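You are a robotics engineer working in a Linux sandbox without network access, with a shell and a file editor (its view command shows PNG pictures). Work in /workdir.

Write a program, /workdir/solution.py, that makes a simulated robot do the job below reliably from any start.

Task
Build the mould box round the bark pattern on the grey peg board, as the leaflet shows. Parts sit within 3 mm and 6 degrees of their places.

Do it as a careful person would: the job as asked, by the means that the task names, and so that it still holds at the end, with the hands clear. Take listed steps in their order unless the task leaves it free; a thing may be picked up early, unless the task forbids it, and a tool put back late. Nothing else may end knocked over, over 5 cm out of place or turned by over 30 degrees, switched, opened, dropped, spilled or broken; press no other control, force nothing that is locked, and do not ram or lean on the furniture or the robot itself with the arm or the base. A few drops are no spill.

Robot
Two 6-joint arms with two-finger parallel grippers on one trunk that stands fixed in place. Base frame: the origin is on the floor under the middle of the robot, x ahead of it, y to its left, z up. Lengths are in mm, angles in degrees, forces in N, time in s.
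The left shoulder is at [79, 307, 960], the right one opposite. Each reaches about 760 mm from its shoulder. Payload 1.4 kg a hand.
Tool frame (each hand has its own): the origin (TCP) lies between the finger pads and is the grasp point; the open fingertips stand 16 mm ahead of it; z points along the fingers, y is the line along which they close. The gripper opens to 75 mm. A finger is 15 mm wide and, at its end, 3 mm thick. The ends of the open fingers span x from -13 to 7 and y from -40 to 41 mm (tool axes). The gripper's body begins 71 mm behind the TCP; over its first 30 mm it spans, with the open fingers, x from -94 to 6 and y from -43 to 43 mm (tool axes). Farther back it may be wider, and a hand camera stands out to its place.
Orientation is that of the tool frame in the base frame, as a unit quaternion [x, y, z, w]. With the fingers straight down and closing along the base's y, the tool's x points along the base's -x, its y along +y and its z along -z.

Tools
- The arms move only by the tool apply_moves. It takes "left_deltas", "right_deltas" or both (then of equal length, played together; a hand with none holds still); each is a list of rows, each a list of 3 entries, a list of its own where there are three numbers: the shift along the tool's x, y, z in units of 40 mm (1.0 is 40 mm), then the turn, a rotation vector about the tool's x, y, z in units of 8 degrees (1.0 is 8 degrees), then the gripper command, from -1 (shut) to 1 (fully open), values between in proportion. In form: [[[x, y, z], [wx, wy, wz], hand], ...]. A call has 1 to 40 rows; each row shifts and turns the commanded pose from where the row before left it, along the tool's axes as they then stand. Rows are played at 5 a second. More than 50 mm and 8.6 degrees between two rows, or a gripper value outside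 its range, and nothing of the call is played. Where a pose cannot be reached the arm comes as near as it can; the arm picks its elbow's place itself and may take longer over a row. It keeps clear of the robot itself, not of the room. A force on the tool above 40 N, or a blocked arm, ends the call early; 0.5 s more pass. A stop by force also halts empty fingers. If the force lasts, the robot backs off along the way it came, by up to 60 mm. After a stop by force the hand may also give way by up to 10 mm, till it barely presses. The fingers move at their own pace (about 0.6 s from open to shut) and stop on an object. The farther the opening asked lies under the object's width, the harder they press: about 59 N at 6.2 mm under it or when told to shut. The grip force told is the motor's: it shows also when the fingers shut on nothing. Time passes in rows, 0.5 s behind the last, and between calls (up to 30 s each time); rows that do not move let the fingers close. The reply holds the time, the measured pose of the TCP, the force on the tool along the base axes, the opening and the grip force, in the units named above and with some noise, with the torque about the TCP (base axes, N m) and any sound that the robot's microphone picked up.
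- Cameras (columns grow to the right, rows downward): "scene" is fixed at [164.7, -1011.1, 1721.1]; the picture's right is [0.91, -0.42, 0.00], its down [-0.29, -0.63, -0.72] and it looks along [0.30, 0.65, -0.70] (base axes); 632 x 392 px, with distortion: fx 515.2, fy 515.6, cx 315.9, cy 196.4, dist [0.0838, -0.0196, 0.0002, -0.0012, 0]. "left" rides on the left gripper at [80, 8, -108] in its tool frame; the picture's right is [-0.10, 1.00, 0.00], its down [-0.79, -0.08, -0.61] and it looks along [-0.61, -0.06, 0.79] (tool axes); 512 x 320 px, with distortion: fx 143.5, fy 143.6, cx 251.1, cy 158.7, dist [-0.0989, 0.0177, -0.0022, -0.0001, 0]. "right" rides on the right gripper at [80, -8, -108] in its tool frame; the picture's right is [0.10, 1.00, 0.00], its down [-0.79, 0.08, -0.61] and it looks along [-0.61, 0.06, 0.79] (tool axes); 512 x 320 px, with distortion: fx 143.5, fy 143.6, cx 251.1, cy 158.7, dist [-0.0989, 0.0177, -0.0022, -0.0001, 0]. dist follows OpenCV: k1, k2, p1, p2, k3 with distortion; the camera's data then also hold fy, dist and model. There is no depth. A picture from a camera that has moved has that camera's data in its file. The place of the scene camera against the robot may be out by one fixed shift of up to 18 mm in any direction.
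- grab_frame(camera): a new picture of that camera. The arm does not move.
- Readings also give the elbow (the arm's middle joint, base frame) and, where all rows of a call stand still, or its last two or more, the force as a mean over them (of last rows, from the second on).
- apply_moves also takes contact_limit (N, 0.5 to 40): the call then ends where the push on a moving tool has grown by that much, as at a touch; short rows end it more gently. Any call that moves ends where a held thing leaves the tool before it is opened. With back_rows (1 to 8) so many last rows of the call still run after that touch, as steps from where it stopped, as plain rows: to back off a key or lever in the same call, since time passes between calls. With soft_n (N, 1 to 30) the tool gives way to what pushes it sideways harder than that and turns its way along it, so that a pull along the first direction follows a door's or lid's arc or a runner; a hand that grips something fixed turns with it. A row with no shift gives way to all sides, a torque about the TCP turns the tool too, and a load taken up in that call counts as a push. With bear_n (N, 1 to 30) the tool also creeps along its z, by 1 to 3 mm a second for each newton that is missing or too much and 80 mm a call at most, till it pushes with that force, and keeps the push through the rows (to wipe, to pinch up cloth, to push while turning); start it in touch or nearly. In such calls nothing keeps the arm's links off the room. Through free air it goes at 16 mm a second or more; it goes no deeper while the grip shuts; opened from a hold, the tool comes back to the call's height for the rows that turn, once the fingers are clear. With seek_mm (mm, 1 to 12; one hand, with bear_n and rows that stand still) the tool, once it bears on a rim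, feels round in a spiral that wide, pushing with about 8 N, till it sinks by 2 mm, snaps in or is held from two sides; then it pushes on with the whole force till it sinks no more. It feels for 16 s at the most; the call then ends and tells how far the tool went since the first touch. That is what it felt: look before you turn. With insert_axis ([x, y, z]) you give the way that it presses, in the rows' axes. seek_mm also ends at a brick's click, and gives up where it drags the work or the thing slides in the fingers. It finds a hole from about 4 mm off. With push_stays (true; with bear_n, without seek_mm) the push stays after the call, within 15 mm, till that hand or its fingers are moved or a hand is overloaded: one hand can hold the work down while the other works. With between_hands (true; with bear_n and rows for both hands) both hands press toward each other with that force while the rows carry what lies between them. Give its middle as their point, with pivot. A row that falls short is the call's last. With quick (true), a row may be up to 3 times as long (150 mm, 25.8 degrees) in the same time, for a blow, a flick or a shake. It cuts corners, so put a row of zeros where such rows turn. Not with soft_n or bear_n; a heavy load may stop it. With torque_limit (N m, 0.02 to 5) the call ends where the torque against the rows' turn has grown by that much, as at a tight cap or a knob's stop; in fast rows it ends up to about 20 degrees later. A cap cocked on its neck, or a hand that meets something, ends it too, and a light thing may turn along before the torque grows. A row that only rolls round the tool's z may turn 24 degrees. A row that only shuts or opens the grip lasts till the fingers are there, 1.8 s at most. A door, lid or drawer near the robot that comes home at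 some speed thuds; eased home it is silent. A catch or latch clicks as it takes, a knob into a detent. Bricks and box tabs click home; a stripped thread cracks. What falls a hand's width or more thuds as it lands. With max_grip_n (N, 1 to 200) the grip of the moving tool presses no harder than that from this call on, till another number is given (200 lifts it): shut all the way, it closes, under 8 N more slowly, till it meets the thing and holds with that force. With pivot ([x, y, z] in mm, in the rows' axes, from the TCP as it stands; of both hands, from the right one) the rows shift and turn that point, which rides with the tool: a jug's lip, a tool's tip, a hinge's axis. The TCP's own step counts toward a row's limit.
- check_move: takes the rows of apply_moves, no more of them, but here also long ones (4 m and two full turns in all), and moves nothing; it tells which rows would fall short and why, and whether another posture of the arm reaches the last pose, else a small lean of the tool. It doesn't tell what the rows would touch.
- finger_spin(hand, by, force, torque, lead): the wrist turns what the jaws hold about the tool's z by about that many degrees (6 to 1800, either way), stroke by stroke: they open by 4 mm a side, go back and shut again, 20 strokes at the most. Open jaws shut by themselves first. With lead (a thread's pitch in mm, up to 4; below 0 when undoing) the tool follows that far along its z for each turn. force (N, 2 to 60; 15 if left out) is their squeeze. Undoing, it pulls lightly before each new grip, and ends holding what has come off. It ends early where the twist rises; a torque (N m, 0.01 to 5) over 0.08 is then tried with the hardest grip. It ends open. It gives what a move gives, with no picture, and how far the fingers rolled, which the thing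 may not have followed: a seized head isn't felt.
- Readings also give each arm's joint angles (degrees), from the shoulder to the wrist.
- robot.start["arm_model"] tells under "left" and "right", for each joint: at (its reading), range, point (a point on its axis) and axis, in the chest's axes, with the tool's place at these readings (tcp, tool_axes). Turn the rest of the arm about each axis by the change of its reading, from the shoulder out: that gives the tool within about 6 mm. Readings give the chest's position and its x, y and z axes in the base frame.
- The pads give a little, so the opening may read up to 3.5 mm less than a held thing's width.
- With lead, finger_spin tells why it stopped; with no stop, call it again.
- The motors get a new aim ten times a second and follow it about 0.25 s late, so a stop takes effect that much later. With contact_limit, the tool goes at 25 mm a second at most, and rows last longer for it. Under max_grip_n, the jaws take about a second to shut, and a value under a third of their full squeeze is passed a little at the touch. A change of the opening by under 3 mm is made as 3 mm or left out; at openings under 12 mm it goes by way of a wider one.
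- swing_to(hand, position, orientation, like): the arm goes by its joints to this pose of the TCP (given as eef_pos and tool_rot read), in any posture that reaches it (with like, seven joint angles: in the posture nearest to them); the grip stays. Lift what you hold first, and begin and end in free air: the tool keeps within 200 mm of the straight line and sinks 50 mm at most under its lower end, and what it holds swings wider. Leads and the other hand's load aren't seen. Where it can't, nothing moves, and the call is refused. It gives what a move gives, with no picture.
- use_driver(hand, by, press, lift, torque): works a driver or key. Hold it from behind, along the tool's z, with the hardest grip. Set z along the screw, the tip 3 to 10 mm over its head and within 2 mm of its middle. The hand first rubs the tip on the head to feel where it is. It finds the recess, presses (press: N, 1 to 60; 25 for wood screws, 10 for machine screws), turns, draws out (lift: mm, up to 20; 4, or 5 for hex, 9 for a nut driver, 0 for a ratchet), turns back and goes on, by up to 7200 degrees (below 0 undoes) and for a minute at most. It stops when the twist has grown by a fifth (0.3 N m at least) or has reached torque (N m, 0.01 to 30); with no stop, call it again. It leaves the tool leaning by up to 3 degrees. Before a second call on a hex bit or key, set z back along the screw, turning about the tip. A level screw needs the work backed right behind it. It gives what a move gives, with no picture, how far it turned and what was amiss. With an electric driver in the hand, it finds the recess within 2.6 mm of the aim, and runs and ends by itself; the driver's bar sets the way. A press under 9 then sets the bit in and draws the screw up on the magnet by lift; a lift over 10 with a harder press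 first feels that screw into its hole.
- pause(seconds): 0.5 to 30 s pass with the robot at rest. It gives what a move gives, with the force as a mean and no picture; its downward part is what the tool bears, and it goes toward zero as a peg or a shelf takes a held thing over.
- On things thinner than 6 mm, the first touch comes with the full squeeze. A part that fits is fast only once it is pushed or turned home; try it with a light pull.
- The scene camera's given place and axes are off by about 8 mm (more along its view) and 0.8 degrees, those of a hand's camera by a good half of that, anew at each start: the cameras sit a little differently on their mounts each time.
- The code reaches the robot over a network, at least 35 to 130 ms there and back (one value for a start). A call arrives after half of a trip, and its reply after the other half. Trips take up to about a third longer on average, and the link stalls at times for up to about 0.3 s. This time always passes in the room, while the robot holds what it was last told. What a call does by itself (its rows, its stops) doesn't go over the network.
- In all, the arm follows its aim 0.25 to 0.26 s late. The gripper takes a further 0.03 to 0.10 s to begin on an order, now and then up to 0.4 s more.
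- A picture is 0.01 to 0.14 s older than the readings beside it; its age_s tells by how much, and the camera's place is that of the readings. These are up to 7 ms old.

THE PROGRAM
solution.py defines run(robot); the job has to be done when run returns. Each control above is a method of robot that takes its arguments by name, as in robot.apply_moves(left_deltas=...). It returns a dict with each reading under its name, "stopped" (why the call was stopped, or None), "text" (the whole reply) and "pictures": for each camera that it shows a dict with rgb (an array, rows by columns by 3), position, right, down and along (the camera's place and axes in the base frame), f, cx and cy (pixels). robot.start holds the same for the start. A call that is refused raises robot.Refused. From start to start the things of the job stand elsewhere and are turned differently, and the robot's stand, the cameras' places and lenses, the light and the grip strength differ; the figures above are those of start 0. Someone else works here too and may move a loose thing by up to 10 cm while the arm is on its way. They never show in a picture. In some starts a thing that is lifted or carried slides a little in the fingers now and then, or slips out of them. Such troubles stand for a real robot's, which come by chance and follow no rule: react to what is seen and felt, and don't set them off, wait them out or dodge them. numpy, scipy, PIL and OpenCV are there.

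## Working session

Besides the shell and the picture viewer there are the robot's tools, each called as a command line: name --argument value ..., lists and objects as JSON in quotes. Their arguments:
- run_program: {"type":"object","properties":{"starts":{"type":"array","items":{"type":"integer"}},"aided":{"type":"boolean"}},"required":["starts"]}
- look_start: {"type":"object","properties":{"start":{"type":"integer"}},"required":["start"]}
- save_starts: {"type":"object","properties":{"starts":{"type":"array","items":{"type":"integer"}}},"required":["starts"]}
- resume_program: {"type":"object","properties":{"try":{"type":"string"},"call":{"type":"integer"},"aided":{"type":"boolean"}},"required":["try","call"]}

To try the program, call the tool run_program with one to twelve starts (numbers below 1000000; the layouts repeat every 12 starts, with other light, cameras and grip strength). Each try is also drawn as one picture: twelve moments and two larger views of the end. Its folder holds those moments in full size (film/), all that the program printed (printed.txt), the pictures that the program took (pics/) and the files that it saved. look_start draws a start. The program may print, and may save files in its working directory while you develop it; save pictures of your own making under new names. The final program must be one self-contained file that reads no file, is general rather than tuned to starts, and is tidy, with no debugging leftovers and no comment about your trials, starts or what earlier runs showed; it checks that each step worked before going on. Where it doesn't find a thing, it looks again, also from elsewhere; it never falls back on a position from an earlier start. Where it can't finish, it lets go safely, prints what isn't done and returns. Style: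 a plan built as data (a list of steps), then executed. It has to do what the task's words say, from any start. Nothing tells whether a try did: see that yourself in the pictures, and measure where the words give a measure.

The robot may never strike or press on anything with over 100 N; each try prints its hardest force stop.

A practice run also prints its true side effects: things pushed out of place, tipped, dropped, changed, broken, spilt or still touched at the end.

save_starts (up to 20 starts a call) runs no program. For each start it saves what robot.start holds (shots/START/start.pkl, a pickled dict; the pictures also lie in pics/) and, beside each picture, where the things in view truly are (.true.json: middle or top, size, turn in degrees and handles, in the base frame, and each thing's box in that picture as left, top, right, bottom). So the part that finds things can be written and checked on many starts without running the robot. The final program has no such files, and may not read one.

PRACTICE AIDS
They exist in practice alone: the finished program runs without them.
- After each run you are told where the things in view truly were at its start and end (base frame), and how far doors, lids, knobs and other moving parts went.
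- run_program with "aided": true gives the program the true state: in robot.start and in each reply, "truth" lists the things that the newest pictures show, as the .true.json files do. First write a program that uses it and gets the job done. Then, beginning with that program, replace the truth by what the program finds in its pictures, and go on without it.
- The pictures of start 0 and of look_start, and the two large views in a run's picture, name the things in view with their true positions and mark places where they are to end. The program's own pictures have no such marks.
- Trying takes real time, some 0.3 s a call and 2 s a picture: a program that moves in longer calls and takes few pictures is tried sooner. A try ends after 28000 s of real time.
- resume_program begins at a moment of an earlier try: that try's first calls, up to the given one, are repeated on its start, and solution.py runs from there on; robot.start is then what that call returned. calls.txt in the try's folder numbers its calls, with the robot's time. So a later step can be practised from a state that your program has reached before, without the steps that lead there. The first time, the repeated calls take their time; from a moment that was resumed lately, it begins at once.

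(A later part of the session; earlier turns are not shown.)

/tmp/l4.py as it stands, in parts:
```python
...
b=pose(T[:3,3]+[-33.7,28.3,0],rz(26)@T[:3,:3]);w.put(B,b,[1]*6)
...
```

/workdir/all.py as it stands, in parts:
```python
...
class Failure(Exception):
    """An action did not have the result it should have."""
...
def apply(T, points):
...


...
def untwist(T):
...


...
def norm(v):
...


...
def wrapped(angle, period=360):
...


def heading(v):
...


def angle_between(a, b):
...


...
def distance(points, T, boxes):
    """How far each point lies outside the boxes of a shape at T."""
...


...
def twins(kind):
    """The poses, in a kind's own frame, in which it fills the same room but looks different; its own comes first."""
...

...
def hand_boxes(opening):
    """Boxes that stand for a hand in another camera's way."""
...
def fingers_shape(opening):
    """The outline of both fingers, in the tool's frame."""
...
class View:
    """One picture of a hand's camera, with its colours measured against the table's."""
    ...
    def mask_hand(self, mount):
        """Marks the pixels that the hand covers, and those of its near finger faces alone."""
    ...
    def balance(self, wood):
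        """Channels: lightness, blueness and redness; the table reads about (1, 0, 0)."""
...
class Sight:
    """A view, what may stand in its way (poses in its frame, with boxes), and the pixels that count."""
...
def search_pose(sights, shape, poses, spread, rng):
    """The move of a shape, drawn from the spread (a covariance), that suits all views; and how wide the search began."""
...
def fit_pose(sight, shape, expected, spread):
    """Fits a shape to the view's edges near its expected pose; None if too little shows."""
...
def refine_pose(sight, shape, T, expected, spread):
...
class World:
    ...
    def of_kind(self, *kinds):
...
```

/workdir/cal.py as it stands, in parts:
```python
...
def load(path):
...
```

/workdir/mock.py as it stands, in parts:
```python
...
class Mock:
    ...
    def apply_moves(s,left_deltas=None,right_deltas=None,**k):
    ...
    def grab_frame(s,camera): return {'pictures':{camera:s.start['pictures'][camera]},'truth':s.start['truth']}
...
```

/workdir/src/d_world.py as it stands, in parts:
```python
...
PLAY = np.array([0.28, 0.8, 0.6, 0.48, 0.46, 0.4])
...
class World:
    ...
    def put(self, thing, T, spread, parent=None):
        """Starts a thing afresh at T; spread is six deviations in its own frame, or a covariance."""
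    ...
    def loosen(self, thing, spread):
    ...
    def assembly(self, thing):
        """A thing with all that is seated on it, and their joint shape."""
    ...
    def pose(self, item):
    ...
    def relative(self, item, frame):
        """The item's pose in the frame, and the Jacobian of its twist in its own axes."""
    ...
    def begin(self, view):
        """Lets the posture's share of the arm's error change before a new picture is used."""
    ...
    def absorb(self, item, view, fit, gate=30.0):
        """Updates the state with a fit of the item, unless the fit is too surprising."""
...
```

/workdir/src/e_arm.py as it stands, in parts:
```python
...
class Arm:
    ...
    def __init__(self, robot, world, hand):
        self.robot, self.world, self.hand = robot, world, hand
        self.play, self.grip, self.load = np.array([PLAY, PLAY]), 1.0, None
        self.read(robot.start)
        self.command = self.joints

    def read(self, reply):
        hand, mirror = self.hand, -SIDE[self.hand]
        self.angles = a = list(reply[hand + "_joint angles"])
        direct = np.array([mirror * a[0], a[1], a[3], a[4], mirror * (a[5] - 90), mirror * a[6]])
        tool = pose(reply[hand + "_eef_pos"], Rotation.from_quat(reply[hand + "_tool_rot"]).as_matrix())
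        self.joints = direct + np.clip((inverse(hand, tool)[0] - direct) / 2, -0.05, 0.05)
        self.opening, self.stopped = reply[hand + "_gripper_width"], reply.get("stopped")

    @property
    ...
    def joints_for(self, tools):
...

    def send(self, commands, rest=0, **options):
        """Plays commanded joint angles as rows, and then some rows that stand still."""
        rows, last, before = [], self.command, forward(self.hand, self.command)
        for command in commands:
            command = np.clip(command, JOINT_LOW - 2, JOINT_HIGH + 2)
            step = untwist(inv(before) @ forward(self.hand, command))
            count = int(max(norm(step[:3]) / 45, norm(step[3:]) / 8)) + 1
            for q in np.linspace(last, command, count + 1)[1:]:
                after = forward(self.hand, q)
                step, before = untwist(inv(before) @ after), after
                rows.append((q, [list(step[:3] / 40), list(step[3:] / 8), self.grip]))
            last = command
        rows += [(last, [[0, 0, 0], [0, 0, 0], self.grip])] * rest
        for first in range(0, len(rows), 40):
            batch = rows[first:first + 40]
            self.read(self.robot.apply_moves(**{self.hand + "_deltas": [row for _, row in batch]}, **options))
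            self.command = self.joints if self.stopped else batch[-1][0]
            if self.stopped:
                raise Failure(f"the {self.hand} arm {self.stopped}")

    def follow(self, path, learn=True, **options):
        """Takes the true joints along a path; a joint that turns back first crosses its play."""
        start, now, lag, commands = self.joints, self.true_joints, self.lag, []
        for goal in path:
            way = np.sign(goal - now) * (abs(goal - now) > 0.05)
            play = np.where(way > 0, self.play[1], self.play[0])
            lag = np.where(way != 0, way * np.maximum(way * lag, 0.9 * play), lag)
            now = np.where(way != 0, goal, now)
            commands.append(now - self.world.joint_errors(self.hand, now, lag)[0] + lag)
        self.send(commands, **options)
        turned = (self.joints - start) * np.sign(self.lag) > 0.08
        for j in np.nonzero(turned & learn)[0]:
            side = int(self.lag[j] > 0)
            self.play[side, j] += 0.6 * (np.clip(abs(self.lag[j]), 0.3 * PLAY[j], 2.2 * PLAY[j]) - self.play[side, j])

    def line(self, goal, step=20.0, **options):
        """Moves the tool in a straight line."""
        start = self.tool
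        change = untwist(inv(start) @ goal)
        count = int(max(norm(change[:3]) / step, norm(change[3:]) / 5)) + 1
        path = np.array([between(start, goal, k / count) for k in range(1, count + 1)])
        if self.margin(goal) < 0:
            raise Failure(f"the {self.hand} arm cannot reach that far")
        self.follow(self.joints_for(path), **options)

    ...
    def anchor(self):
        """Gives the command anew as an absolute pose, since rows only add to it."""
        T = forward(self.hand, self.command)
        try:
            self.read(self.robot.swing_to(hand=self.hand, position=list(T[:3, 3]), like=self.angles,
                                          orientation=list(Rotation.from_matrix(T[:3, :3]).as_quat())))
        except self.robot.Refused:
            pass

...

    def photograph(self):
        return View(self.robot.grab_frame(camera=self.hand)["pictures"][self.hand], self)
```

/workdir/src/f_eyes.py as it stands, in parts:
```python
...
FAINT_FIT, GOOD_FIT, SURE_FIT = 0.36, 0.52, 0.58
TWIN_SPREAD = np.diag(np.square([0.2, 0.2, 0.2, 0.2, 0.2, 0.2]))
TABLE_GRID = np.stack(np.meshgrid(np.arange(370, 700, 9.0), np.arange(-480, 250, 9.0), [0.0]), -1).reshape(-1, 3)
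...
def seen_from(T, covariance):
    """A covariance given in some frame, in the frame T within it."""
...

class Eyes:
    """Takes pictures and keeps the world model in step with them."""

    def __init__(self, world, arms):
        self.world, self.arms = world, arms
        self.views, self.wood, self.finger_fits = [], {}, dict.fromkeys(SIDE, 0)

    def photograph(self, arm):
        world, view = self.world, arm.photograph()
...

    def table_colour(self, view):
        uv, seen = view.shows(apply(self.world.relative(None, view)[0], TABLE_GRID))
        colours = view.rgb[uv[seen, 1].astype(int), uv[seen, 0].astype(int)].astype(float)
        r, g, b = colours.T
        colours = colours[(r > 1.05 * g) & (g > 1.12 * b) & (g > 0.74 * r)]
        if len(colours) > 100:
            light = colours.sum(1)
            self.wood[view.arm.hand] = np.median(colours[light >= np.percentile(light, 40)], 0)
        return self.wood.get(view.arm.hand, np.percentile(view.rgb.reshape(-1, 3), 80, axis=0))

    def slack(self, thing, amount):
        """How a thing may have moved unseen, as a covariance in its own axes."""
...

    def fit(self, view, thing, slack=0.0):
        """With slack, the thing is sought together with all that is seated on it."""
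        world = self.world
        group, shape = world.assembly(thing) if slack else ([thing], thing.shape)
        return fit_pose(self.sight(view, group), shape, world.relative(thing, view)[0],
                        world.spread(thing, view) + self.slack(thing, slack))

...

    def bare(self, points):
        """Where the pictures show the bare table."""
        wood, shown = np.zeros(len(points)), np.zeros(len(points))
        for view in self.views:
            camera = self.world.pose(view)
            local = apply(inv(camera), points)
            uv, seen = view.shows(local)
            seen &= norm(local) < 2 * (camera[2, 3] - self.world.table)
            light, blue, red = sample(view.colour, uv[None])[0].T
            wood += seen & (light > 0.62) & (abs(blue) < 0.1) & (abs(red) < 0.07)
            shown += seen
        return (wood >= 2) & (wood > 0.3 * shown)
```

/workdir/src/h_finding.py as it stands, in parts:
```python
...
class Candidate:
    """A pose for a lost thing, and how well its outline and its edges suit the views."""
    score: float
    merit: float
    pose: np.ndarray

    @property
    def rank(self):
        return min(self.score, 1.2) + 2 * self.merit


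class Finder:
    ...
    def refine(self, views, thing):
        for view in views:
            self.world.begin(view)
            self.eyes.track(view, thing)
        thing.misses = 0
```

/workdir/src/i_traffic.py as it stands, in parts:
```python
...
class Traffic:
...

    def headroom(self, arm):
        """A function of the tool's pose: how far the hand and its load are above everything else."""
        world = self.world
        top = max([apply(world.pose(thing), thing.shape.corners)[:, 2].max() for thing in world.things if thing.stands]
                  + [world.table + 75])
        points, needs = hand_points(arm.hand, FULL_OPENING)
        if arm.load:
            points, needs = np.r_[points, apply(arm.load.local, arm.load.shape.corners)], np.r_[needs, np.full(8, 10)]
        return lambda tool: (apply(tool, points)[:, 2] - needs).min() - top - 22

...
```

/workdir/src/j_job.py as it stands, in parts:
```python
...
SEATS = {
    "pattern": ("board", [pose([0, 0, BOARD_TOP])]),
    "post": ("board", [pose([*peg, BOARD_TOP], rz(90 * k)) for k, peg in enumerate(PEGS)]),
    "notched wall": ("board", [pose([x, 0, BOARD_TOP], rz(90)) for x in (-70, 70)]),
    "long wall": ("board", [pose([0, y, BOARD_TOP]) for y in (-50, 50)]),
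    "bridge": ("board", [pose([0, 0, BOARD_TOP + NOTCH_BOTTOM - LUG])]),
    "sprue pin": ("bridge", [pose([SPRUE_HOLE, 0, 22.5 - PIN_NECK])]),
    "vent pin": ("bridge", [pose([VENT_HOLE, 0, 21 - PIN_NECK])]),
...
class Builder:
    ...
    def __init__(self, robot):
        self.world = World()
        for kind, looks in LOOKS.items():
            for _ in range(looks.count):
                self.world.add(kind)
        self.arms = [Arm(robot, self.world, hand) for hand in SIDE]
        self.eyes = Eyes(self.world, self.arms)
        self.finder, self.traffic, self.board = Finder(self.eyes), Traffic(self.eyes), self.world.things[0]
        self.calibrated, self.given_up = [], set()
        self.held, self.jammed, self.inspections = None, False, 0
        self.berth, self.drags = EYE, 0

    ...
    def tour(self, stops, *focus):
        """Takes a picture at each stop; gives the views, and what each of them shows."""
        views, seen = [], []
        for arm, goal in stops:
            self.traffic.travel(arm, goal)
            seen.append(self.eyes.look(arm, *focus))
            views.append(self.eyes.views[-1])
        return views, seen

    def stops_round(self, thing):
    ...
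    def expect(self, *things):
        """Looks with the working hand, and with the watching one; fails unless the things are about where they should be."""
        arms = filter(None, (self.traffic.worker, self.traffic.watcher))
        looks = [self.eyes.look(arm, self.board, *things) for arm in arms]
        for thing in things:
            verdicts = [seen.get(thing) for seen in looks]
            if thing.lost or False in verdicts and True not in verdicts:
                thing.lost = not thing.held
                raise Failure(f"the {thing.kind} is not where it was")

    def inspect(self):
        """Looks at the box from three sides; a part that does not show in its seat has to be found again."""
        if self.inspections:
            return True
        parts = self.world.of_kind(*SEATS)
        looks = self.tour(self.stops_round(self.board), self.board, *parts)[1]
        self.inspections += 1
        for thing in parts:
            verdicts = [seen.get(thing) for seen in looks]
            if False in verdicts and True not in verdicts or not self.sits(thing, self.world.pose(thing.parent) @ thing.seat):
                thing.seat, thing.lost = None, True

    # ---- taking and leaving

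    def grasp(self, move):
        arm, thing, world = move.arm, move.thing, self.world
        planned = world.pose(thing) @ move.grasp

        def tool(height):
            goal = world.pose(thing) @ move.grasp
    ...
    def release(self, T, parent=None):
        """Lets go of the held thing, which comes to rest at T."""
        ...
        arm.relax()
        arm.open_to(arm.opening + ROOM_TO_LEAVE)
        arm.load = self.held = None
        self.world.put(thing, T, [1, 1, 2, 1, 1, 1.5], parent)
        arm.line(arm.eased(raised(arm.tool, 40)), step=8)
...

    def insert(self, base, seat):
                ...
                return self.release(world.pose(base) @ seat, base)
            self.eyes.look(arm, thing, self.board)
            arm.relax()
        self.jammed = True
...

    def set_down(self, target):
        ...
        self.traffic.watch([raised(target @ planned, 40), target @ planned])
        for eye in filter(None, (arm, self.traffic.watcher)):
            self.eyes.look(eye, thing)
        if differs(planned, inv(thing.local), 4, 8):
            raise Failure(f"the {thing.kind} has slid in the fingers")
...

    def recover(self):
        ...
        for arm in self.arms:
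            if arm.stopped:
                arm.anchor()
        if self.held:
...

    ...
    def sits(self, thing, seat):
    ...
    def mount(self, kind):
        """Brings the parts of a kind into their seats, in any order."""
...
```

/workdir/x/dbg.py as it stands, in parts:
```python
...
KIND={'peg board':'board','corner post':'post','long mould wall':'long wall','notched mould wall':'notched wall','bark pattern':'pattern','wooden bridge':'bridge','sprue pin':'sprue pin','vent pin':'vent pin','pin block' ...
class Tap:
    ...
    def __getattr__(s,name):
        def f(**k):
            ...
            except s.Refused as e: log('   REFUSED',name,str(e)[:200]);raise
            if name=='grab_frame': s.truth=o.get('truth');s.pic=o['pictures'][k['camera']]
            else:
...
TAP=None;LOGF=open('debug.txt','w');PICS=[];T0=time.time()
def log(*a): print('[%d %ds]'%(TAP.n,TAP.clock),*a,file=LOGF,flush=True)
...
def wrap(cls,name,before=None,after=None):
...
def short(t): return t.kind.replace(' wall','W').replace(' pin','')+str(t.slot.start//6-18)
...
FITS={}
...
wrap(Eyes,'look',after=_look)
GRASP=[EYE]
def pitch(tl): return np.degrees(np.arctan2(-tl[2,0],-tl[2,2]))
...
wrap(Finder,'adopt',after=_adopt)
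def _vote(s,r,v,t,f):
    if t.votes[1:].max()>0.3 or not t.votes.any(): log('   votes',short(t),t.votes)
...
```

```bash
cd /workdir && python3 - <<'E'
import re
p='src/f_eyes.py';s=open(p).read()
a=s.index('class Eyes:');b=s.index('    def bare(self')
new='''def evidence(fits):
    return sum((fit.support - FAINT_FIT) * len(fit.points) ** 0.5 for fit in fits.values())


class Eyes:
    """Takes pictures and keeps the world model in step with them."""

    def __init__(self, robot, world, arms):
        self.robot, self.world, self.arms = robot, world, arms
        self.views, self.wood, self.finger_fits = [], {}, dict.fromkeys(SIDE, 0)

    def photograph(self, arms):
        """A view from each of these hands; the arms creep, so their readings are taken afresh."""
        reply = self.robot.pause(seconds=0.5)
        for arm in self.arms:
            arm.read(reply)
        views = [View(self.robot.grab_frame(camera=arm.hand)["pictures"][arm.hand], arm) for arm in arms]
        for view in self.views:
            view.tensors.clear()
        for view in views:
            self.prepare(view)
        self.views = self.views[:14] + self.views[14:][-30:] + views
        return views

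    def prepare(self, view):
        """Masks the hands and balances the colours; the first views of the fingers also fix the camera's mount."""
        world, arm = self.world, view.arm
        world.begin(view)
        view.mask_hand(world.mount(arm.hand))
        view.balance(self.table_colour(view))
        view.hands = [(world.relative(other, view)[0], hand_boxes(other.opening)) for other in self.arms if other is not arm]
        if self.finger_fits[arm.hand] < 12 and arm.load is None and arm.opening > 25:
            fit = fit_pose(Sight(view, [], np.ones_like(view.free)), fingers_shape(arm.opening),
                           world.relative(arm, view)[0], world.spread(arm, view))
            if fit and fit.support > SURE_FIT and world.absorb(arm, view, fit):
                self.finger_fits[arm.hand] += 1
                view.mask_hand(world.mount(arm.hand))

'''+s[s.index('    def table_colour'):s.index('    def fit(self')]+'''    def fits(self, views, thing, move=EYE, slack=0.0):
        """Fits of a thing after a move, in the views that show enough of it; with slack, of all that is seated on it too."""
        world = self.world
        group, shape = world.assembly(thing) if slack else ([thing], thing.shape)
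        fits = {view: fit_pose(self.sight(view, group), shape, world.relative(thing, view)[0] @ move,
                               world.spread(thing, view) + self.slack(thing, min(slack, 1.5))) for view in views}
        return {view: fit for view, fit in fits.items() if fit and len(fit.points) >= 25}

    def search(self, views, thing, slack):
        """Accounts of how a thing may have moved unseen that suit all the views: their worth, the slack and the fits."""
        world, rng, accounts = self.world, np.random.default_rng(0), []
        group, shape = world.assembly(thing)
        sights, poses = [self.sight(view, group) for view in views], [world.relative(thing, view)[0] for view in views]
        spread = self.slack(thing, slack) + world.spread(thing, views[0])
        for _ in range(1 + slack // 5):
            move = search_pose(sights, shape, poses, spread, rng)[0]
            surprise = untwist(move) @ np.linalg.solve(spread, untwist(move))
            pinched = not thing.held or distance(PADS, thing.local @ move, shape.boxes).min() < 3
            fits = self.fits(views, thing, move, slack) if surprise < 16 and pinched else {}
            if any(fit.support > GOOD_FIT for fit in fits.values()):
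                accounts.append((evidence(fits) - 0.1 * surprise - 0.02 * slack, slack, fits))
        return accounts

    def accept(self, thing, fits, slack=0.0):
        """Updates the world with the fits that are good enough, and gives their views."""
        before = self.world.cover.copy()
        self.world.loosen(thing, self.slack(thing, slack))
        fits = {view: fit for view, fit in sorted(fits.items(), key=lambda item: -item[1].support)
                if fit.support > (GOOD_FIT if thing.edge_on(view) else FAINT_FIT) and self.world.absorb(thing, view, fit)}
        if not fits:
            self.world.cover = before
        telling = {view: fit for view, fit in fits.items() if not thing.edge_on(view)}
        if telling and thing.seat is None and len(twins(thing.kind)) > 1:
            self.vote(thing, telling)
        return list(telling)

    def vote(self, thing, fits):
        """Weighs a thing against its twins, and takes it for one of them once the views clearly say so."""
        world, poses = self.world, twins(thing.kind)
        for view, fit in fits.items():
            sight = self.sight(view, [thing])
            others = [refine_pose(sight, thing.shape, fit.pose @ twin, fit.pose @ twin, TWIN_SPREAD) for twin in poses]
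            if all(others):
                lead = np.array([other.support - others[0].support for other in others])
                thing.votes = np.maximum(thing.votes + lead * len(fit.points) ** 0.5, -4)
        if thing.votes.max() > 1:
            twin = poses[thing.votes.argmax()]
            spread = seen_from(twin, world.spread(thing, thing.parent) + self.slack(thing, 1))
            world.put(thing, world.pose(thing) @ twin, spread, thing.parent)
            thing.votes = np.zeros(len(poses))

    def track(self, views, thing, slacks=()):
        """True if the thing is seen about where it should be, False if not, None if the views cannot tell."""
        shape = thing.shape
        views = [view for view in views
                 if norm(apply(self.world.relative(thing, view)[0], shape.middle)) < 400 + norm(shape.middle - shape.low)]
        first = self.fits(views, thing)
        telling = [fit for view, fit in first.items() if not thing.edge_on(view)]
        if not telling:
            self.accept(thing, first)
            return None
        plain = all(fit.support > GOOD_FIT for fit in telling)
        seen = plain and not thing.held and self.accept(thing, first)
        if not seen:
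            accounts = [(max(evidence(first), 0) + 0.9, 0, first)]
            accounts += [account for slack in slacks[:2 if plain else 3] for account in self.search(views, thing, slack)]
            seen = any(self.accept(thing, fits, slack) for _, slack, fits in sorted(accounts, key=lambda item: -item[0]))
        thing.misses = 0 if seen else thing.misses + any(len(fit.points) >= 60 for fit in telling)
        return bool(seen)

    def look(self, arms, *focus):
        """Takes pictures and tells of each thing whether it shows; those in focus are also sought near by."""
        views, seen = self.photograph(arms), {}
        for thing in sorted(self.world.things, key=lambda thing: (thing.parent is not None, -norm(thing.shape.high - thing.shape.low))):
            if thing.stands or thing.held:
                sought = thing in focus or thing.misses and thing.seat is None
                seen[thing] = self.track(views, thing, SLACKS if sought else ())
                thing.lost = thing.misses >= 3 and thing.seat is None and not thing.held
        return seen

'''
s=s[:a]+new+s[b:]
s=s.replace("TWIN_SPREAD = ","SLACKS = 3, 8, 18\nPADS = np.array([[x, 0, z] for x, z in ((0, 0), (0, 8), (0, 14), (-12, 4), (6, 4))], float)\nTWIN_SPREAD = ",1)
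open(p,'w').write(s)

p='src/d_world.py';s=open(p).read()
s=s.replace('''    @property
    def edge_on(self):
        """Whether it is held by its faces, so that the hand's own camera cannot see it slide."""
        return self.held and "wall" in self.kind and self.parent.opening < 20
''','''    def edge_on(self, view):
        """Whether the view's own hand holds it by its faces, so that the view cannot show it slide."""
        return self.parent is view.arm and "wall" in self.kind and view.opening < 20
''')
open(p,'w').write(s)

p='src/e_arm.py';s=open(p).read()
s=s[:s.index('\n    def photograph(self)')]+'\n\n'
s=s.replace('''        self.opening, self.stopped = reply[hand + "_gripper_width"], reply.get("stopped")
''','''        self.opening = reply[hand + "_gripper_width"]
''')
s=s.replace('''            self.read(self.robot.apply_moves(**{self.hand + "_deltas": [row for _, row in batch]}, **options))
            self.command = self.joints if self.stopped else batch[-1][0]
            if self.stopped:
                raise Failure(f"the {self.hand} arm {self.stopped}")
''','''            reply = self.robot.apply_moves(**{self.hand + "_deltas": [row for _, row in batch]})
            self.read(reply)
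            self.command = self.joints if reply["stopped"] else batch[-1][0]
            if reply["stopped"]:
                self.adrift = True
                raise Failure(f"the {self.hand} arm {reply['stopped']}")
''')
s=s.replace("def send(self, commands, rest=0, **options):","def send(self, commands, rest=0):")
s=s.replace("def follow(self, path, learn=True, **options):","def follow(self, path, learn=True, rest=0):").replace("self.send(commands, **options)","self.send(commands, rest)")
s=s.replace("def line(self, goal, step=20.0, **options):","def line(self, goal, step=20.0, learn=True):").replace("self.follow(self.joints_for(path), **options)","self.follow(self.joints_for(path), learn)")
s=s.replace("self.play, self.grip, self.load = np.array([PLAY, PLAY]), 1.0, None","self.play, self.grip, self.load, self.adrift = np.array([PLAY, PLAY]), 1.0, None, False")
s=s.replace('''.as_quat())))
        except''','''.as_quat())))
            self.adrift = False
        except''')
open(p,'w').write(s)

p='src/h_finding.py';s=open(p).read()
s=s.replace("self.eyes.track(view, thing)","self.eyes.track([view], thing)")
open(p,'w').write(s)

p='src/j_job.py';s=open(p).read()
s=s.replace("Eyes(self.world, self.arms)","Eyes(robot, self.world, self.arms)")
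s=s.replace("seen.append(self.eyes.look(arm, *focus))","seen.append(self.eyes.look([arm], *focus))")
s=s.replace('''        arms = filter(None, (self.traffic.worker, self.traffic.watcher))
        looks = [self.eyes.look(arm, self.board, *things) for arm in arms]
        for thing in things:
            verdicts = [seen.get(thing) for seen in looks]
            if thing.lost or False in verdicts and True not in verdicts:
''','''        seen = self.eyes.look(self.traffic.on_duty, self.board, *things)
        for thing in things:
            if thing.lost or seen.get(thing) is False:
''')
s=s.replace('''            self.eyes.look(arm, thing, self.board)
''','''            self.eyes.look(self.traffic.on_duty, thing, self.board)
''')
s=s.replace('''        for eye in filter(None, (arm, self.traffic.watcher)):
            self.eyes.look(eye, thing)
''','''        self.eyes.look(self.traffic.on_duty, thing)
''')
s=s.replace("            if arm.stopped:\n","            if arm.adrift:\n")
s=s.replace('pose([SPRUE_HOLE, 0, 22.5 - PIN_NECK])','pose([SPRUE_HOLE, 0, 21 - PIN_NECK])')
open(p,'w').write(s)

p='src/i_traffic.py';s=open(p).read()
s=s.replace('''    def headroom(self''','''    @property
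    def on_duty(self):
        return [arm for arm in (self.worker, self.watcher) if arm]

    def headroom(self''',1)
open(p,'w').write(s)
E
grep -n "options" src/*; grep -v "pressed\|settled\|rel err" runs/017_start6/debug.txt | awk -F'[[ ]' '$2>100' | grep -n "PICK\|PRINT\|ONWARD\|SEATED\|inhand" | cut -c1-190 | head -120
```

```text
src/g_planning.py:293:        options = [(hardest(T) + shift / 35 + abs(turn) / 16, T)
src/g_planning.py:296:        return next((T for cost, T in sorted(options, key=lambda option: option[0]) if cost < 20 and has_room(T)), now)
31:[127 182s] PICK pattern6 left [536.6 351.5 740.7] yaw -7 tilt 0 pitch 30>30 tcp [-8.   0.  21.9] cost 3.1 -> [532.8 -44.3 762.5] yaw -57 tilt 0 seat
35:[138 199s]   pic 46 left board0:0.85 pattern6:0.54 inhand [-3.9  0.1 -4.2 -0.1  1.6 -0. ]
37:[144 209s]   pic 47 left board0:0.76 pattern6:0.62/s3 inhand [-3.4  0.1 -1.3  0.   3.3 -0.1]
39:[145 209s]   pic 48 right board0:0.80 pattern6:0.60 inhand [-3.3  0.2 -1.7  0.1  3.4 -0.2]
40:[147 215s]   pic 49 left board0:0.60 pattern6:0.60 inhand [-3.3  0.2 -1.5  0.2  3.4 -0.2]
41:[148 215s]   pic 50 right board0:0.83 pattern6:0.58 inhand [-3.4  0.3 -1.5  0.4  3.4 -0.4]
44:[162 233s]   SEATED pattern6 [ 0.1  0.3  1.4  0.1 -0.1  0.5]
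45:[162 233s] PICK post9 right [ 409.9 -127.9  740.3] yaw 158 tilt 0 pitch 30>30 tcp [ 0.  0. 36.] cost 2.7 -> [612.8 -74.6 761.7] yaw 123 tilt 0 seat
49:[176 271s]   pic 55 right board0:0.80 *longW2:0.34 post9:0.68 inhand [ 0.   0.   0.4  0.  -0.3 -0. ]
51:[182 281s]   pic 56 right board0:0.81 post9:0.67 inhand [ 0.1 -0.   0.4 -0.  -0.3  0.1]
52:[183 281s]   pic 57 left board0:0.82 post9:0.82 inhand [ 0.1 -0.   0.4 -0.1 -0.3 -0. ]
53:[185 285s]   pic 58 right board0:0.73 post9:0.65 inhand [ 0.1  0.   0.3 -0.1 -0.4  0. ]
54:[186 285s]   pic 59 left board0:0.82 post9:0.86 inhand [ 0.2 -0.   0.2 -0.1 -0.4 -0.1]
57:[200 301s]   SEATED post9 [-0.1 -0.5  0.6  0.  -0.1 -0. ]
58:[200 301s] PICK post10 right [ 406.1 -210.   740.3] yaw -150 tilt 0 pitch 30>30 tcp [ 0.  0. 36.] cost 2.3 -> [536.3  42.1 762.1] yaw -147 tilt 0 seat
62:[213 332s]   pic 64 right board0:0.82 post10:0.47 inhand [-1.3  0.2  0.5 -0.1 -0.8  0. ]
64:[219 346s]   pic 65 right board0:0.80 post10:0.70/s9 inhand [10.2  0.2 24.2 -0.1  1.1  0. ]
65:[220 346s]   pic 66 left board0:0.85 post10:0.68 inhand [10.1  0.2 24.4 -0.   1.   0.1]
66:[220 346s] PRINT Trying again: the post has slid in the fingers.
67:[221 350s] ONWARD 1.3729108416487348 [536.3  42.1 761.6] yaw -147 tilt 0 True
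69:[230 370s]   pic 67 right board0:0.81 post10:0.66 inhand [10.1  0.2 24.3 -0.   1.1  0.2]
70:[231 370s]   pic 68 left board0:0.82 post10:0.50 inhand [10.1  0.2 24.3  0.   1.   0.2]
71:[233 376s]   pic 69 right board0:0.86 post10:0.65 inhand [10.1  0.2 24.3  0.1  1.1  0.2]
72:[234 376s]   pic 70 left board0:0.82 post10:0.55 inhand [10.2  0.2 24.3  0.1  1.1  0.2]
73:[248 391s]   pic 71 right board0:0.86 post10:0.67 inhand [10.1  0.2 24.3  0.1  0.9  0.2]
74:[251 393s]   pic 72 right board0:0.87 post10:0.68 inhand [10.1  0.2 24.4  0.   1.1  0.1]
75:[252 393s]   pic 73 left board0:0.84 post10:0.51 inhand [10.2  0.2 24.2 -0.   1.1  0. ]
76:[259 401s]   pic 74 right board0:0.82 post10:0.67 inhand [10.3  0.3 24.1 -0.1  1.   0. ]
77:[262 404s]   pic 75 right board0:0.85 post10:0.69 inhand [10.2  0.3 24.2 -0.2  1.1 -0.1]
78:[263 404s]   pic 76 left board0:0.83 post10:0.50 inhand [10.2  0.3 24.3 -0.2  1.1 -0. ]
81:[273 416s]   SEATED post10 [ 0.5 -0.3  1.2  0.  -0.6 -0. ]
82:[273 416s] PICK post11 right [ 672.8 -327.9  739.8] yaw -98 tilt 1 pitch 35>35 tcp [ 0.  0. 36.] cost 2.9 -> [452.5 -12.5 761.8] yaw -57 tilt 0 seat
86:[285 445s]   pic 81 right ?board0:0.67 post11:0.64 inhand [-1.1 -0.3  0.1  0.1  4.1 -0.2]
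88:[291 457s]   pic 82 right board0:0.80 post11:0.70 inhand [-1.3 -0.2  0.3  0.1  4.4 -0.1]
89:[292 457s]   pic 83 left board0:0.84 post11:0.89/s3 inhand [ 1.  -0.1 -1.9  0.1 -0.5 -0.2]
90:[292 457s] PRINT Trying again: the post has slid in the fingers.
91:[293 460s] ONWARD 1.3061771068057746 [452.4 -12.9 762. ] yaw -57 tilt 0 True
93:[301 472s]   pic 84 right board0:0.81 post11:0.72/s9 inhand [-1.7 -0.1  0.5  0.1  4.8 -0.1]
94:[302 472s]   pic 85 left board0:0.89 post11:0.42 inhand [-1.5 -0.2  0.3  0.   4.9 -0.2]
95:[302 472s] PRINT Trying again: the post has slid in the fingers.
96:[303 478s] ONWARD 1.6902656090126018 [452.4 -13.  762. ] yaw -57 tilt 0 True
98:[312 490s]   pic 86 right board0:0.82 post11:0.70 inhand [-1.5 -0.1  0.3  0.   4.9 -0.2]
99:[313 490s]   pic 87 left board0:0.85 post11:0.86/s3 inhand [ 0.8 -0.1 -2.2  0.1 -0.4 -0.1]
100:[313 490s] PRINT Trying again: the post has slid in the fingers.
101:[314 494s] ONWARD 1.3112340727762914 [452.4 -13.  762. ] yaw -57 tilt 0 True
103:[322 506s]   pic 88 right board0:0.81 post11:0.72/s3 inhand [-1.6 -0.1  0.4  0.1  4.8 -0.1]
104:[323 506s]   pic 89 left board0:0.90 post11:0.40 inhand [-1.6 -0.1  0.3  0.1  4.8 -0.1]
105:[323 506s] PRINT Trying again: the post has slid in the fingers.
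106:[324 511s] ONWARD 1.6705213795504632 [452.4 -13.1 762. ] yaw -57 tilt 0 True
108:[333 524s]   pic 90 right board0:0.81 post11:0.65 inhand [-1.5 -0.1  0.3  0.   4.8 -0.1]
109:[334 524s]   pic 91 left board0:0.85 post11:0.84/s9 inhand [ 1.1 -0.1 -2.3  0.  -1.1 -0. ]
110:[334 524s] PRINT Trying again: the post has slid in the fingers.
111:[335 527s] ONWARD 1.259417556027075 [452.4 -13.2 762. ] yaw -57 tilt 0 True
113:[343 540s]   pic 92 right board0:0.82 post11:0.71/s9 inhand [-1.6 -0.1  0.4  0.1  4.8 -0.1]
114:[344 540s]   pic 93 left board0:0.90 *post11:0.32 inhand [-1.6 -0.1  0.4  0.1  4.8 -0.1]
115:[344 540s] PRINT Trying again: the post has slid in the fingers.
116:[345 545s] ONWARD 1.6652372207888955 [452.4 -13.2 761.9] yaw -57 tilt 0 True
118:[354 558s]   pic 94 right board0:0.81 post11:0.67 inhand [-1.5 -0.1  0.4  0.1  4.7 -0.1]
119:[355 558s]   pic 95 left board0:0.85 post11:0.84/s3 inhand [ 0.7 -0.  -2.   0.  -0.2 -0.1]
120:[355 558s] PRINT Trying again: the post has slid in the fingers.
121:[356 561s] ONWARD 1.3045750296418719 [452.4 -13.2 761.9] yaw -57 tilt 0 True
123:[364 573s]   pic 96 right board0:0.81 post11:0.72/s3 inhand [-1.5 -0.1  0.2 -0.1  4.9 -0.1]
124:[365 573s]   pic 97 left board0:0.90 post11:0.42 inhand [-1.4 -0.1  0.1 -0.1  5.  -0.1]
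125:[365 573s] PRINT Trying again: the post has slid in the fingers.
126:[366 578s] ONWARD 1.6751208715321413 [452.4 -13.2 761.8] yaw -57 tilt 0 True
128:[375 591s]   pic 98 right board0:0.82 post11:0.68 inhand [-1.4 -0.1  0.1 -0.1  4.9 -0.1]
129:[376 591s]   pic 99 left board0:0.85 post11:0.84/s3 inhand [ 0.8 -0.1 -2.1  0.  -0.5 -0.1]
130:[376 591s] PRINT Trying again: the post has slid in the fingers.
131:[377 594s] ONWARD 1.2954757987921346 [452.4 -13.3 761.9] yaw -57 tilt 0 True
133:[385 606s]   pic 100 right board0:0.83 post11:0.70/s3 inhand [-1.6 -0.1  0.3  0.   4.9 -0.1]
134:[386 606s]   pic 101 left board0:0.90 post11:0.54/s9 inhand [-0.4 -0.1 -2.   0.  -0.7 -0.1]
135:[388 613s]   pic 102 right board0:0.76 post11:0.72 inhand [-1.6 -0.3  0.1  0.1  4.1  0.1]
136:[389 613s]   pic 103 left board0:0.88 post11:0.65/s3 inhand [-0.2 -0.3 -1.7  0.1  1.   0.1]
139:[406 631s]   SEATED post11 [-0.2 -0.3  1.4 -0.5 -0.2 -0. ]
140:[406 631s] PICK post12 right [ 687.9 -410.9  740.3] yaw -130 tilt 0 pitch 45>45 tcp [ 0.  0. 36.] cost 12.5 -> [400.  100.  739.9] yaw 0 tilt 0 stage
144:[419 651s]   pic 108 right post12:0.59 inhand [-2.8  0.2 -1.2  0.2 -0.3 -0.1]
146:[425 666s]   pic 109 right post12:0.70/s9 inhand [-0.4  0.2  1.7  0.4 -4.6 -0.1]
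147:[426 666s]   pic 110 left post12:0.73 inhand [-0.5  0.2  1.9  0.5 -4.5  0.1]
150:[437 680s] PICK post12 right [400.4 103.5 740.7] yaw -0 tilt 0 pitch 20>20 tcp [ 0.  0. 36.] cost 1.8 -> [ 529.4 -130.2  761.8] yaw 33 tilt 0 seat
154:[455 709s]   pic 115 right board0:0.78 post12:0.58 inhand [-1.   0.1 -1.1 -0.1 -0.2  0.2]
156:[461 721s]   pic 116 right board0:0.81 post12:0.65 inhand [-1.   0.  -1.1 -0.3  0.2 -0. ]
157:[462 721s]   pic 117 left board0:0.84 post12:0.78 inhand [-0.9  0.  -1.2 -0.3  0.2  0. ]
158:[464 726s]   pic 118 right board0:0.77 post12:0.68 inhand [-0.9  0.  -1.2 -0.4  0.4 -0. ]
159:[465 726s]   pic 119 left board0:0.85 post12:0.74 inhand [-0.9  0.  -1.2 -0.4  0.4 -0. ]
162:[485 748s]   SEATED post12 [-0.2  0.   1.1  0.2  0.1 -0.1]
163:[485 748s] PICK notchedW3 left [539.  122.3 746.6] yaw -8 tilt 0 pitch 30>30 tcp [ 0.  0. 34.] cost 3.2 -> [494.2  14.4 761.9] yaw 33 tilt 0 seat
167:[503 778s]   pic 124 left board0:0.88 ?notchedW3:0.80 inhand [-0.3 -0.   2.3 -0.2  0.6 -0.3]
169:[509 787s]   pic 125 left board0:0.85 ?notchedW3:0.59 inhand [-0.4  0.1  2.4 -0.1  0.6 -0. ]
170:[510 787s]   pic 126 right board0:0.79 notchedW3:0.82 inhand [-0.2  0.1  2.   0.1  0.6  0.1]
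171:[512 791s]   pic 127 left board0:0.74 ?notchedW3:0.58 inhand [-0.3  0.1  2.1  0.1  0.6  0.1]
172:[513 791s]   pic 128 right board0:0.77 notchedW3:0.69 inhand [-0.2  0.2  2.   0.1  0.6  0.3]
175:[525 807s]   SEATED notchedW3 [-0.7  0.2  0.8  0.1 -0.2  0. ]
176:[525 807s] PICK notchedW4 left [554.  221.4 746.5] yaw -9 tilt 0 pitch 15>15 tcp [ 0.  0. 45.] cost 11.1 -> [400.  120.  739.6] yaw 60 tilt 0 stage
180:[537 825s]   pic 133 left board0:0.79 ?notchedW4:0.77 inhand [-2.  -0.1 -0.1 -0.6 -0.4 -0.3]
182:[543 837s]   pic 134 left ?notchedW4:0.54 inhand [-2.  -0.1 -0.2 -0.5 -0.6  0. ]
183:[544 837s]   pic 135 right notchedW4:0.71 inhand [-1.6  0.  -1.1 -0.4 -0.6  0.2]
186:[553 848s] PICK notchedW4 right [401.4 119.2 740.5] yaw 60 tilt 1 pitch 26>25 tcp [ 0.  0. 34.] cost 1.9 -> [ 571.2 -103.   761.2] yaw 33 tilt 0 seat
190:[568 875s]   pic 140 right board0:0.81 ?notchedW4:0.81 *post11:0.28 inhand [-1.3  0.1 -1.   0.2  0.4  0.2]
192:[574 886s]   pic 141 right board0:0.75 ?notchedW4:0.77 inhand [-1.1  0.1 -1.   0.2  0.6  0.1]
193:[575 886s]   pic 142 left board0:0.82 notchedW4:0.59 inhand [-0.7  0.1 -1.4  0.2  0.7  0.1]
194:[577 890s]   pic 143 right board0:0.75 ?notchedW4:0.76 inhand [-0.8  0.1 -1.3  0.2  0.7  0.1]
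195:[578 890s]   pic 144 left board0:0.83 notchedW4:0.60 inhand [-0.6  0.2 -1.4  0.1  0.7  0.1]
198:[593 909s]   SEATED notchedW4 [-0.1 -0.3  0.7 -0.2 -0.4  0.6]
199:[593 909s] PICK longW1 left [561.2 271.  746.7] yaw -9 tilt 0 pitch 30>30 tcp [ 0.  0. 47.] cost 3.8 -> [490.9 -71.9 761.3] yaw -57 tilt 0 seat
203:[610 937s]   pic 149 left board0:0.71 ?longW1:0.72 inhand [ 0.8  0.   2.2 -0.2  0.1 -0.2]
205:[616 948s]   pic 150 left board0:0.88 ?longW1:0.54 inhand [ 0.8  0.1  2.4 -0.3  0.2 -0.1]
206:[617 948s]   pic 151 right board0:0.74 longW1:0.67 inhand [ 1.1  0.3  2.  -0.2  0.3  0.2]
207:[619 951s]   pic 152 left board0:0.90 ?longW1:0.61 inhand [ 1.1  0.2  2.  -0.3  0.3  0. ]
208:[620 951s]   pic 153 right board0:0.76 longW1:0.71 inhand [ 1.2  0.2  1.9 -0.1  0.4  0.3]
211:[636 970s]   SEATED longW1 [ 1.2 -0.5  0.9  0.3  0.2  0.1]
212:[636 970s] PICK longW2 left [546.5 171.4 746.2] yaw -9 tilt 0 pitch 40>40 tcp [ 0.  0. 47.] cost 5.1 -> [574.7 -16.8 761.5] yaw -57 tilt 0 seat
216:[650 990s]   pic 158 left board0:0.87 ?longW2:0.74 inhand [-0.8 -0.1  1.4  0.1  0.1 -0. ]
218:[656 999s]   pic 159 left board0:0.68 ?longW2:0.32 inhand [-0.8 -0.1  1.4  0.1  0.1 -0. ]
219:[657 999s]   pic 160 right board0:0.74 longW2:0.67/s9 inhand [13.7 -0.1 16.7 -0.  -7.1  0. ]
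220:[657 999s] PRINT Trying again: the long wall has slid in the fingers.
221:[658 1003s] ONWARD 12.125111424338616 [400.  140.  739.7] yaw -90 tilt 0 False
223:[666 1018s]   pic 161 left ?longW2:0.71 inhand [13.6 -0.  17.   0.1 -7.2  0. ]
224:[667 1018s]   pic 162 right longW2:0.70 inhand [13.7  0.  16.8 -0.1 -7.2  0.2]
227:[678 1033s] PICK longW2 left [401.2 139.1 740.8] yaw -90 tilt 0 pitch 40>40 tcp [ 0.  0. 31.] cost 4.2 -> [574.4 -16.9 761.6] yaw -57 tilt 0 seat
231:[692 1052s]   pic 167 left board0:0.91 ?longW2:0.75 inhand [ 0.5 -0.   1.3 -0.3  0.3 -0. ]
```

```bash
cd /workdir && python3 - <<'E'
p='src/f_eyes.py';s=open(p).read()
old=s[s.index('        sights, poses = [self.sight(view, group) for view in views]'):s.index('    def accept(self')]
new='''        sunk = pose(-slack * world.pose(thing)[2, :3] * (thing.held and slack > 5))
        sights, poses = [self.sight(view, group) for view in views], [world.relative(thing, view)[0] @ sunk for view in views]
        spread = self.slack(thing, slack) + world.spread(thing, views[0])
        for _ in range(1 + slack // 5):
            move = search_pose(sights, shape, poses, spread, rng)[0]
            surprise = untwist(move) @ np.linalg.solve(spread, untwist(move))
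            pinched = not thing.held or distance(PADS, thing.local @ sunk @ move, shape.boxes).min() < 3
            fits = self.fits(views, thing, sunk @ move, slack) if surprise < 14 and pinched else {}
            if any(fit.support > GOOD_FIT for fit in fits.values()):
                accounts.append((evidence(fits) - 0.1 * surprise - 0.02 * slack, slack, fits))
        return accounts

'''
s=s.replace(old,new).replace('''"""Accounts of how a thing may have moved unseen that suit all the views: their worth, the slack and the fits."""''','''"""Accounts (worth, slack, fits) of how a thing has moved unseen; in the fingers it mostly sinks."""''')
open(p,'w').write(s)

p='src/j_job.py';s=open(p).read()
old=s[s.index('    def inspect(self)'):s.index('    # ---- taking and leaving')]
new='''    def inspect(self):
        """Looks at the box from three sides; a part that does not show in its seat has to be found again."""
        if self.inspected:
            return True
        parts = [thing for thing in self.world.of_kind(*SEATS) if thing.kind != "pattern"]  # the box hides the pattern
        looks = self.tour(self.stops_round(self.board), self.board, *parts)[1]
        self.inspected = True
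        for thing in parts:
            verdicts = [seen.get(thing) for seen in looks]
            unseen = verdicts.count(False) > 1 and True not in verdicts
            if unseen or not self.sits(thing, self.world.pose(thing.parent) @ thing.seat):
                thing.seat, thing.lost = None, True

'''
s=s.replace(old,new).replace("self.held, self.jammed, self.inspections = None, False, 0","self.held, self.jammed, self.inspected = None, False, False")
s=s.replace('''        arm.load = self.held = None
        self.world.put(thing, T, [1, 1, 2''','''        arm.load, self.held, self.inspected = None, None, False
        self.world.put(thing, T, [1, 1, 2''')
open(p,'w').write(s)

p='x/dbg.py';s=open(p).read()
a=s.index('FITS={}');b=s.index('GRASP=[EYE]')
s=s[:a]+'''FITS={}
def _keep(thing,fits,slack):
    for v,r in fits.items(): FITS[v,thing]=(r.support,slack,len(r.points),r.points.uv.astype(np.float16),r.weights>0.3)
wrap(Eyes,'fits',after=lambda s,r,views,thing,move=EYE,slack=0.0:not slack and _keep(thing,r,0))
wrap(Eyes,'accept',after=lambda s,r,thing,fits,slack=0.0:r and _keep(thing,fits,slack))
def _photo(s,views,arms):
    FITS.clear()
    for v,(pic,truth,n) in zip(views,TAP.pics[-len(views):]):
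        p=dict(pic);p['rgb']=cv2.imencode('.png',p['rgb'])[1];v.index=len(PICS)
        PICS.append(dict(h=v.arm.hand,pic=p,joints=v.joints,lag=v.lag,opening=v.opening,truth=truth,call=n,load=v.arm.load and v.arm.load.kind,hands=v.hands))
    TAP.pics.clear()
wrap(Eyes,'photograph',after=_photo)
def _look(s,r,arms,*a,**k):
    w=s.world;vs=s.views[-len(arms):]
    for v in vs:
        e=PICS[v.index];e['fits']=[(t.kind,)+f for (u,t),f in FITS.items() if u is v];e['world']=[(t.kind,w.relative(t,v)[0],t.lost) for t in w.things];e['camera']=w.pose(v);e['table']=w.table;e['mount']=w.mount(v.arm.hand)
    def one(t,ok):
        F=[FITS.get((v,t)) for v in vs];sl=max([f[1] for f in F if f]+[0])
        if any(F) and (ok is False or sl or t in a and len(a)<5 or t.held): return '%s%s:%s%s '%({True:'',False:'*',None:'?'}[ok],short(t),','.join('%.2f'%f[0] if f else '-' for f in F),'/s%d'%sl if sl else '')
        return ''
    L=[t for t in w.things if t.held];tail=''
    T=[t for v in vs for t in PICS[v.index]['truth'] or []]
    if L and T:
        c=[t for t in T if KIND.get(t['name'])==L[0].kind];b=[t for t in T if t['name']=='peg board']
        if c and b:
            t=min(c,key=lambda t:norm(np.array(t['centre'])-w.pose(L[0])[:3,3]));B=pose([*b[0]['centre'][:2],740],rz(b[0]['yaw']));E=w.relative(L[0],w.of_kind('board')[0])[0]
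            if abs(wrapped(b[0]['yaw']-heading(w.pose(w.things[0])[:3,0])))>90: B=B@pose(turn=rz(180))
            tail='err %s tilt %.0f/%.0f'%(apply(E,L[0].shape.middle)-apply(inv(B),t['centre']),angle_between(E[:3,2],UP),t['tilt'])
    log('  pic',vs[0].index,vs[0].arm.hand[0],''.join(one(t,ok) for t,ok in r.items()),('inhand %s'%untwist(L[0].local@GRASP[0])) if L else '',tail)
wrap(Eyes,'look',after=_look)
'''+s[b:]
s=s.replace("s.truth=o.get('truth');s.pic=o['pictures'][k['camera']]","s.truth=o.get('truth');s.pics.append((o['pictures'][k['camera']],s.truth,s.n))")
s=s.replace("def _vote(s,r,v,t,f):","def _vote(s,r,t,f):")
open(p,'w').write(s)
E
cat mock.py | head -60; cat plan_test.py; cat reloc.py; cat /tmp/l4.py
```

```text
import sys,pickle,os
os.makedirs('/tmp/m',exist_ok=True)
exec(open('/workdir/solution.py').read())
class Mock:
    class Refused(Exception):pass
    def __init__(s,n):
        s.start=pickle.load(open(f'/workdir/shots/{n}/start.pkl','rb'));s.q={};s.c={};s.g={h:75. for h in SIDE};s.rng=np.random.default_rng(0);s.n=0
        s.start['truth']=[t for t in __import__('json').load(open(f'/workdir/shots/{n}/pics/000_scene.true.json'))['things']]
        for h in SIDE: s.c[h]=pose(s.start[h+'_eef_pos'],Rotation.from_quat(s.start[h+'_tool_rot']).as_matrix());s.q[h]=inverse(h,s.c[h])[0]
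    def reply(s):
        o={'stopped':None,'text':'','pictures':{},'clock':0};s.n+=1
        for h in SIDE:
            q=s.q[h];m=-SIDE[h];T=forward(h,q)
            o.update({h+'_joint angles':np.round([m*q[0],q[1],0,q[2],q[3],m*q[4]+90,m*q[5]],1),h+'_eef_pos':T[:3,3],h+'_tool_rot':Rotation.from_matrix(T[:3,:3]).as_quat(),h+'_gripper_width':s.g[h],h+'_force':[0,0,0],h+'_grip_force':0})
        return o
    def track(s,h):
        q,sp=inverse(h,s.c[h]);assert sp>-0.01,'unreachable';w=PLAY*s.rng.uniform(.85,1.15,6);s.q[h]=np.clip(s.q[h],q-w,q+w)
    def apply_moves(s,left_deltas=None,right_deltas=None,**k):
        for h,rows in(('left',left_deltas),('right',right_deltas)):
            if rows is None:continue
            assert 1<=len(rows)<=40
            for a,b,g in rows:
                assert norm(np.array(a))*40<=50 and norm(np.array(b))*8<=8.6
                s.c[h]=s.c[h]@twist(np.r_[np.array(a)*40,np.array(b)*8]);s.track(h);s.g[h]=37.5*(g+1)
        return s.reply()
    def swing_to(s,hand,position,orientation,like=None):
        s.c[hand]=pose(position,Rotation.from_quat(orientation).as_matrix());s.track(hand);return s.reply()
    def grab_frame(s,camera): return {'pictures':{camera:s.start['pictures'][camera]},'truth':s.start['truth']}
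os.chdir('/tmp/m');m=Mock(int(sys.argv[1]) if len(sys.argv)>1 else 0);run(m);print('calls',m.n)
from dev import *
class PArm(Arm):
    def __init__(s,w,h): s.world,s.hand,s.load=w,h,None
def tw(s):
    w=World()
    def add(k,T): w.add(k);w.put(w.things[-1],T,[1]*6)
    for t in alltruth(s): add(KIND[t['name']],truth_pose(t))
    if not w.of_kind('rack'):
        P=[w.pose(t) for t in w.of_kind('long wall','notched wall')];add('rack',pose([*np.mean([p[:2,3] for p in P],0),740],P[0][:3,:3]@rz(90)))
    if not w.of_kind('pin block'): add('pin block',w.pose(w.of_kind('vent pin')[0])@pose([-30,0,-5]))
    return w
def simulate(w,steps=None,x0=300):
    arms=[PArm(w,h) for h in SIDE];B=w.of_kind('board')[0];out=[];ok=True
    for kind,(bs,sts) in SEATS.items():
        st=Thing(kind,None);base=w.of_kind(bs)[0];seats=[w.pose(base)@x for x in sts]
        for n in range(4*len(seats)+1):
            p=Planner(w,arms,lambda P:P[:,0]>x0);things=[t for t in w.of_kind(st.kind) if t.parent is None]
            if not things or not seats: break
            m=p.next_move(things,seats)
            if m is NO_MOVE:
                out.append(st.kind+' FAIL');ok=False
                for t,x in zip(things,seats): w.put(t,x,[1]*6,base)
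                break
            pit=lambda tl:np.degrees(np.arctan2(-tl[2,0],-tl[2,2]))
            out.append('%s%s%s%.0f,z%.0f/%.0f'%(st.kind[0],m.arm.hand[0].upper(),'' if m.seats else '*%.0f>'%pit(w.pose(m.thing)@m.grasp),pit(m.target@m.grasp),m.grasp[2,3],m.cost))
            w.put(m.thing,m.target,[1]*6,base if m.seats else None);seats=[x for x in seats if not m.seats or norm(apply(x,m.thing.shape.middle)-apply(m.target,m.thing.shape.middle))>5]
        else: ok=False;out.append('LOOP')
    return ok,out
if __name__=='__main__':
  for s in map(int,sys.argv[1:] or range(12)):
    t0=time.time();print(s,' '.join(simulate(tw(s))[1]),'%.0fs'%(time.time()-t0),flush=True)
from plan_test import *
for s in map(int,sys.argv[1:]):
    t0=time.time();w=tw(s);B=w.of_kind('board')[0];T=w.pose(B);arms=[PArm(w,h) for h in SIDE];p=Planner(w,arms,lambda P:P[:,0]>300)
    b=p.berth(B,[(k,[T@x for x in sts]) for k,(bs,sts) in SEATS.items() if bs=='board']);print(s,untwist(inv(T)@b),b[:2,3]-T[:2,3],'%.0fs'%(time.time()-t0))
    if norm(b-T).max()>1e-6:
        m=p.handle(B,b);print('   ',m.cost,m.arm.hand,(T@m.grasp)[:3,3]);w.put(B,b,[1]*6);print('   ',simulate(w),flush=True)
import sys;sys.path.insert(0,'/workdir')
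from plan_test import *
w=tw(4);arms=[PArm(w,h) for h in SIDE];B=w.of_kind('board')[0];T=w.pose(B)
b=pose(T[:3,3]+[-33.7,28.3,0],rz(26)@T[:3,:3]);w.put(B,b,[1]*6)
p=Planner(w,arms,lambda P:P[:,0]>300)
pit=lambda tl:np.degrees(np.arctan2(-tl[2,0],-tl[2,2]))
t=w.of_kind('pattern')[0];s=b@SEATS['pattern'][1][0]
L=p.leaves(t,s);print([(m.arm.hand[0],'%.0f'%pit(s@m.grasp),round(m.cost,1),m.grasp[2,3].round()) for m in L][:20])
K=p.takes(t);print(len(p.detours(K,L)))
print([len(p.free_spots(t.shape,SIDES[0],2)[0])])
p2=p.with_parts([('post',b@x) for x in SEATS['post'][1]])
t=w.of_kind('notched wall')[0]
for x in SEATS['notched wall'][1]:
    s=b@x;L=p2.leaves(t,s);print(s[:3,3],[(m.arm.hand[0],'%.0f'%pit(s@m.grasp),round(m.cost,1),m.grasp[:3,3].round()) for m in L][:8]);print(len(p2.detours(p2.takes(t),L)) if L else None)
g,r=p.free_room();print((r[1:-1,1:-1][::2,::2]/10).astype(int).T[:,::-1])
```

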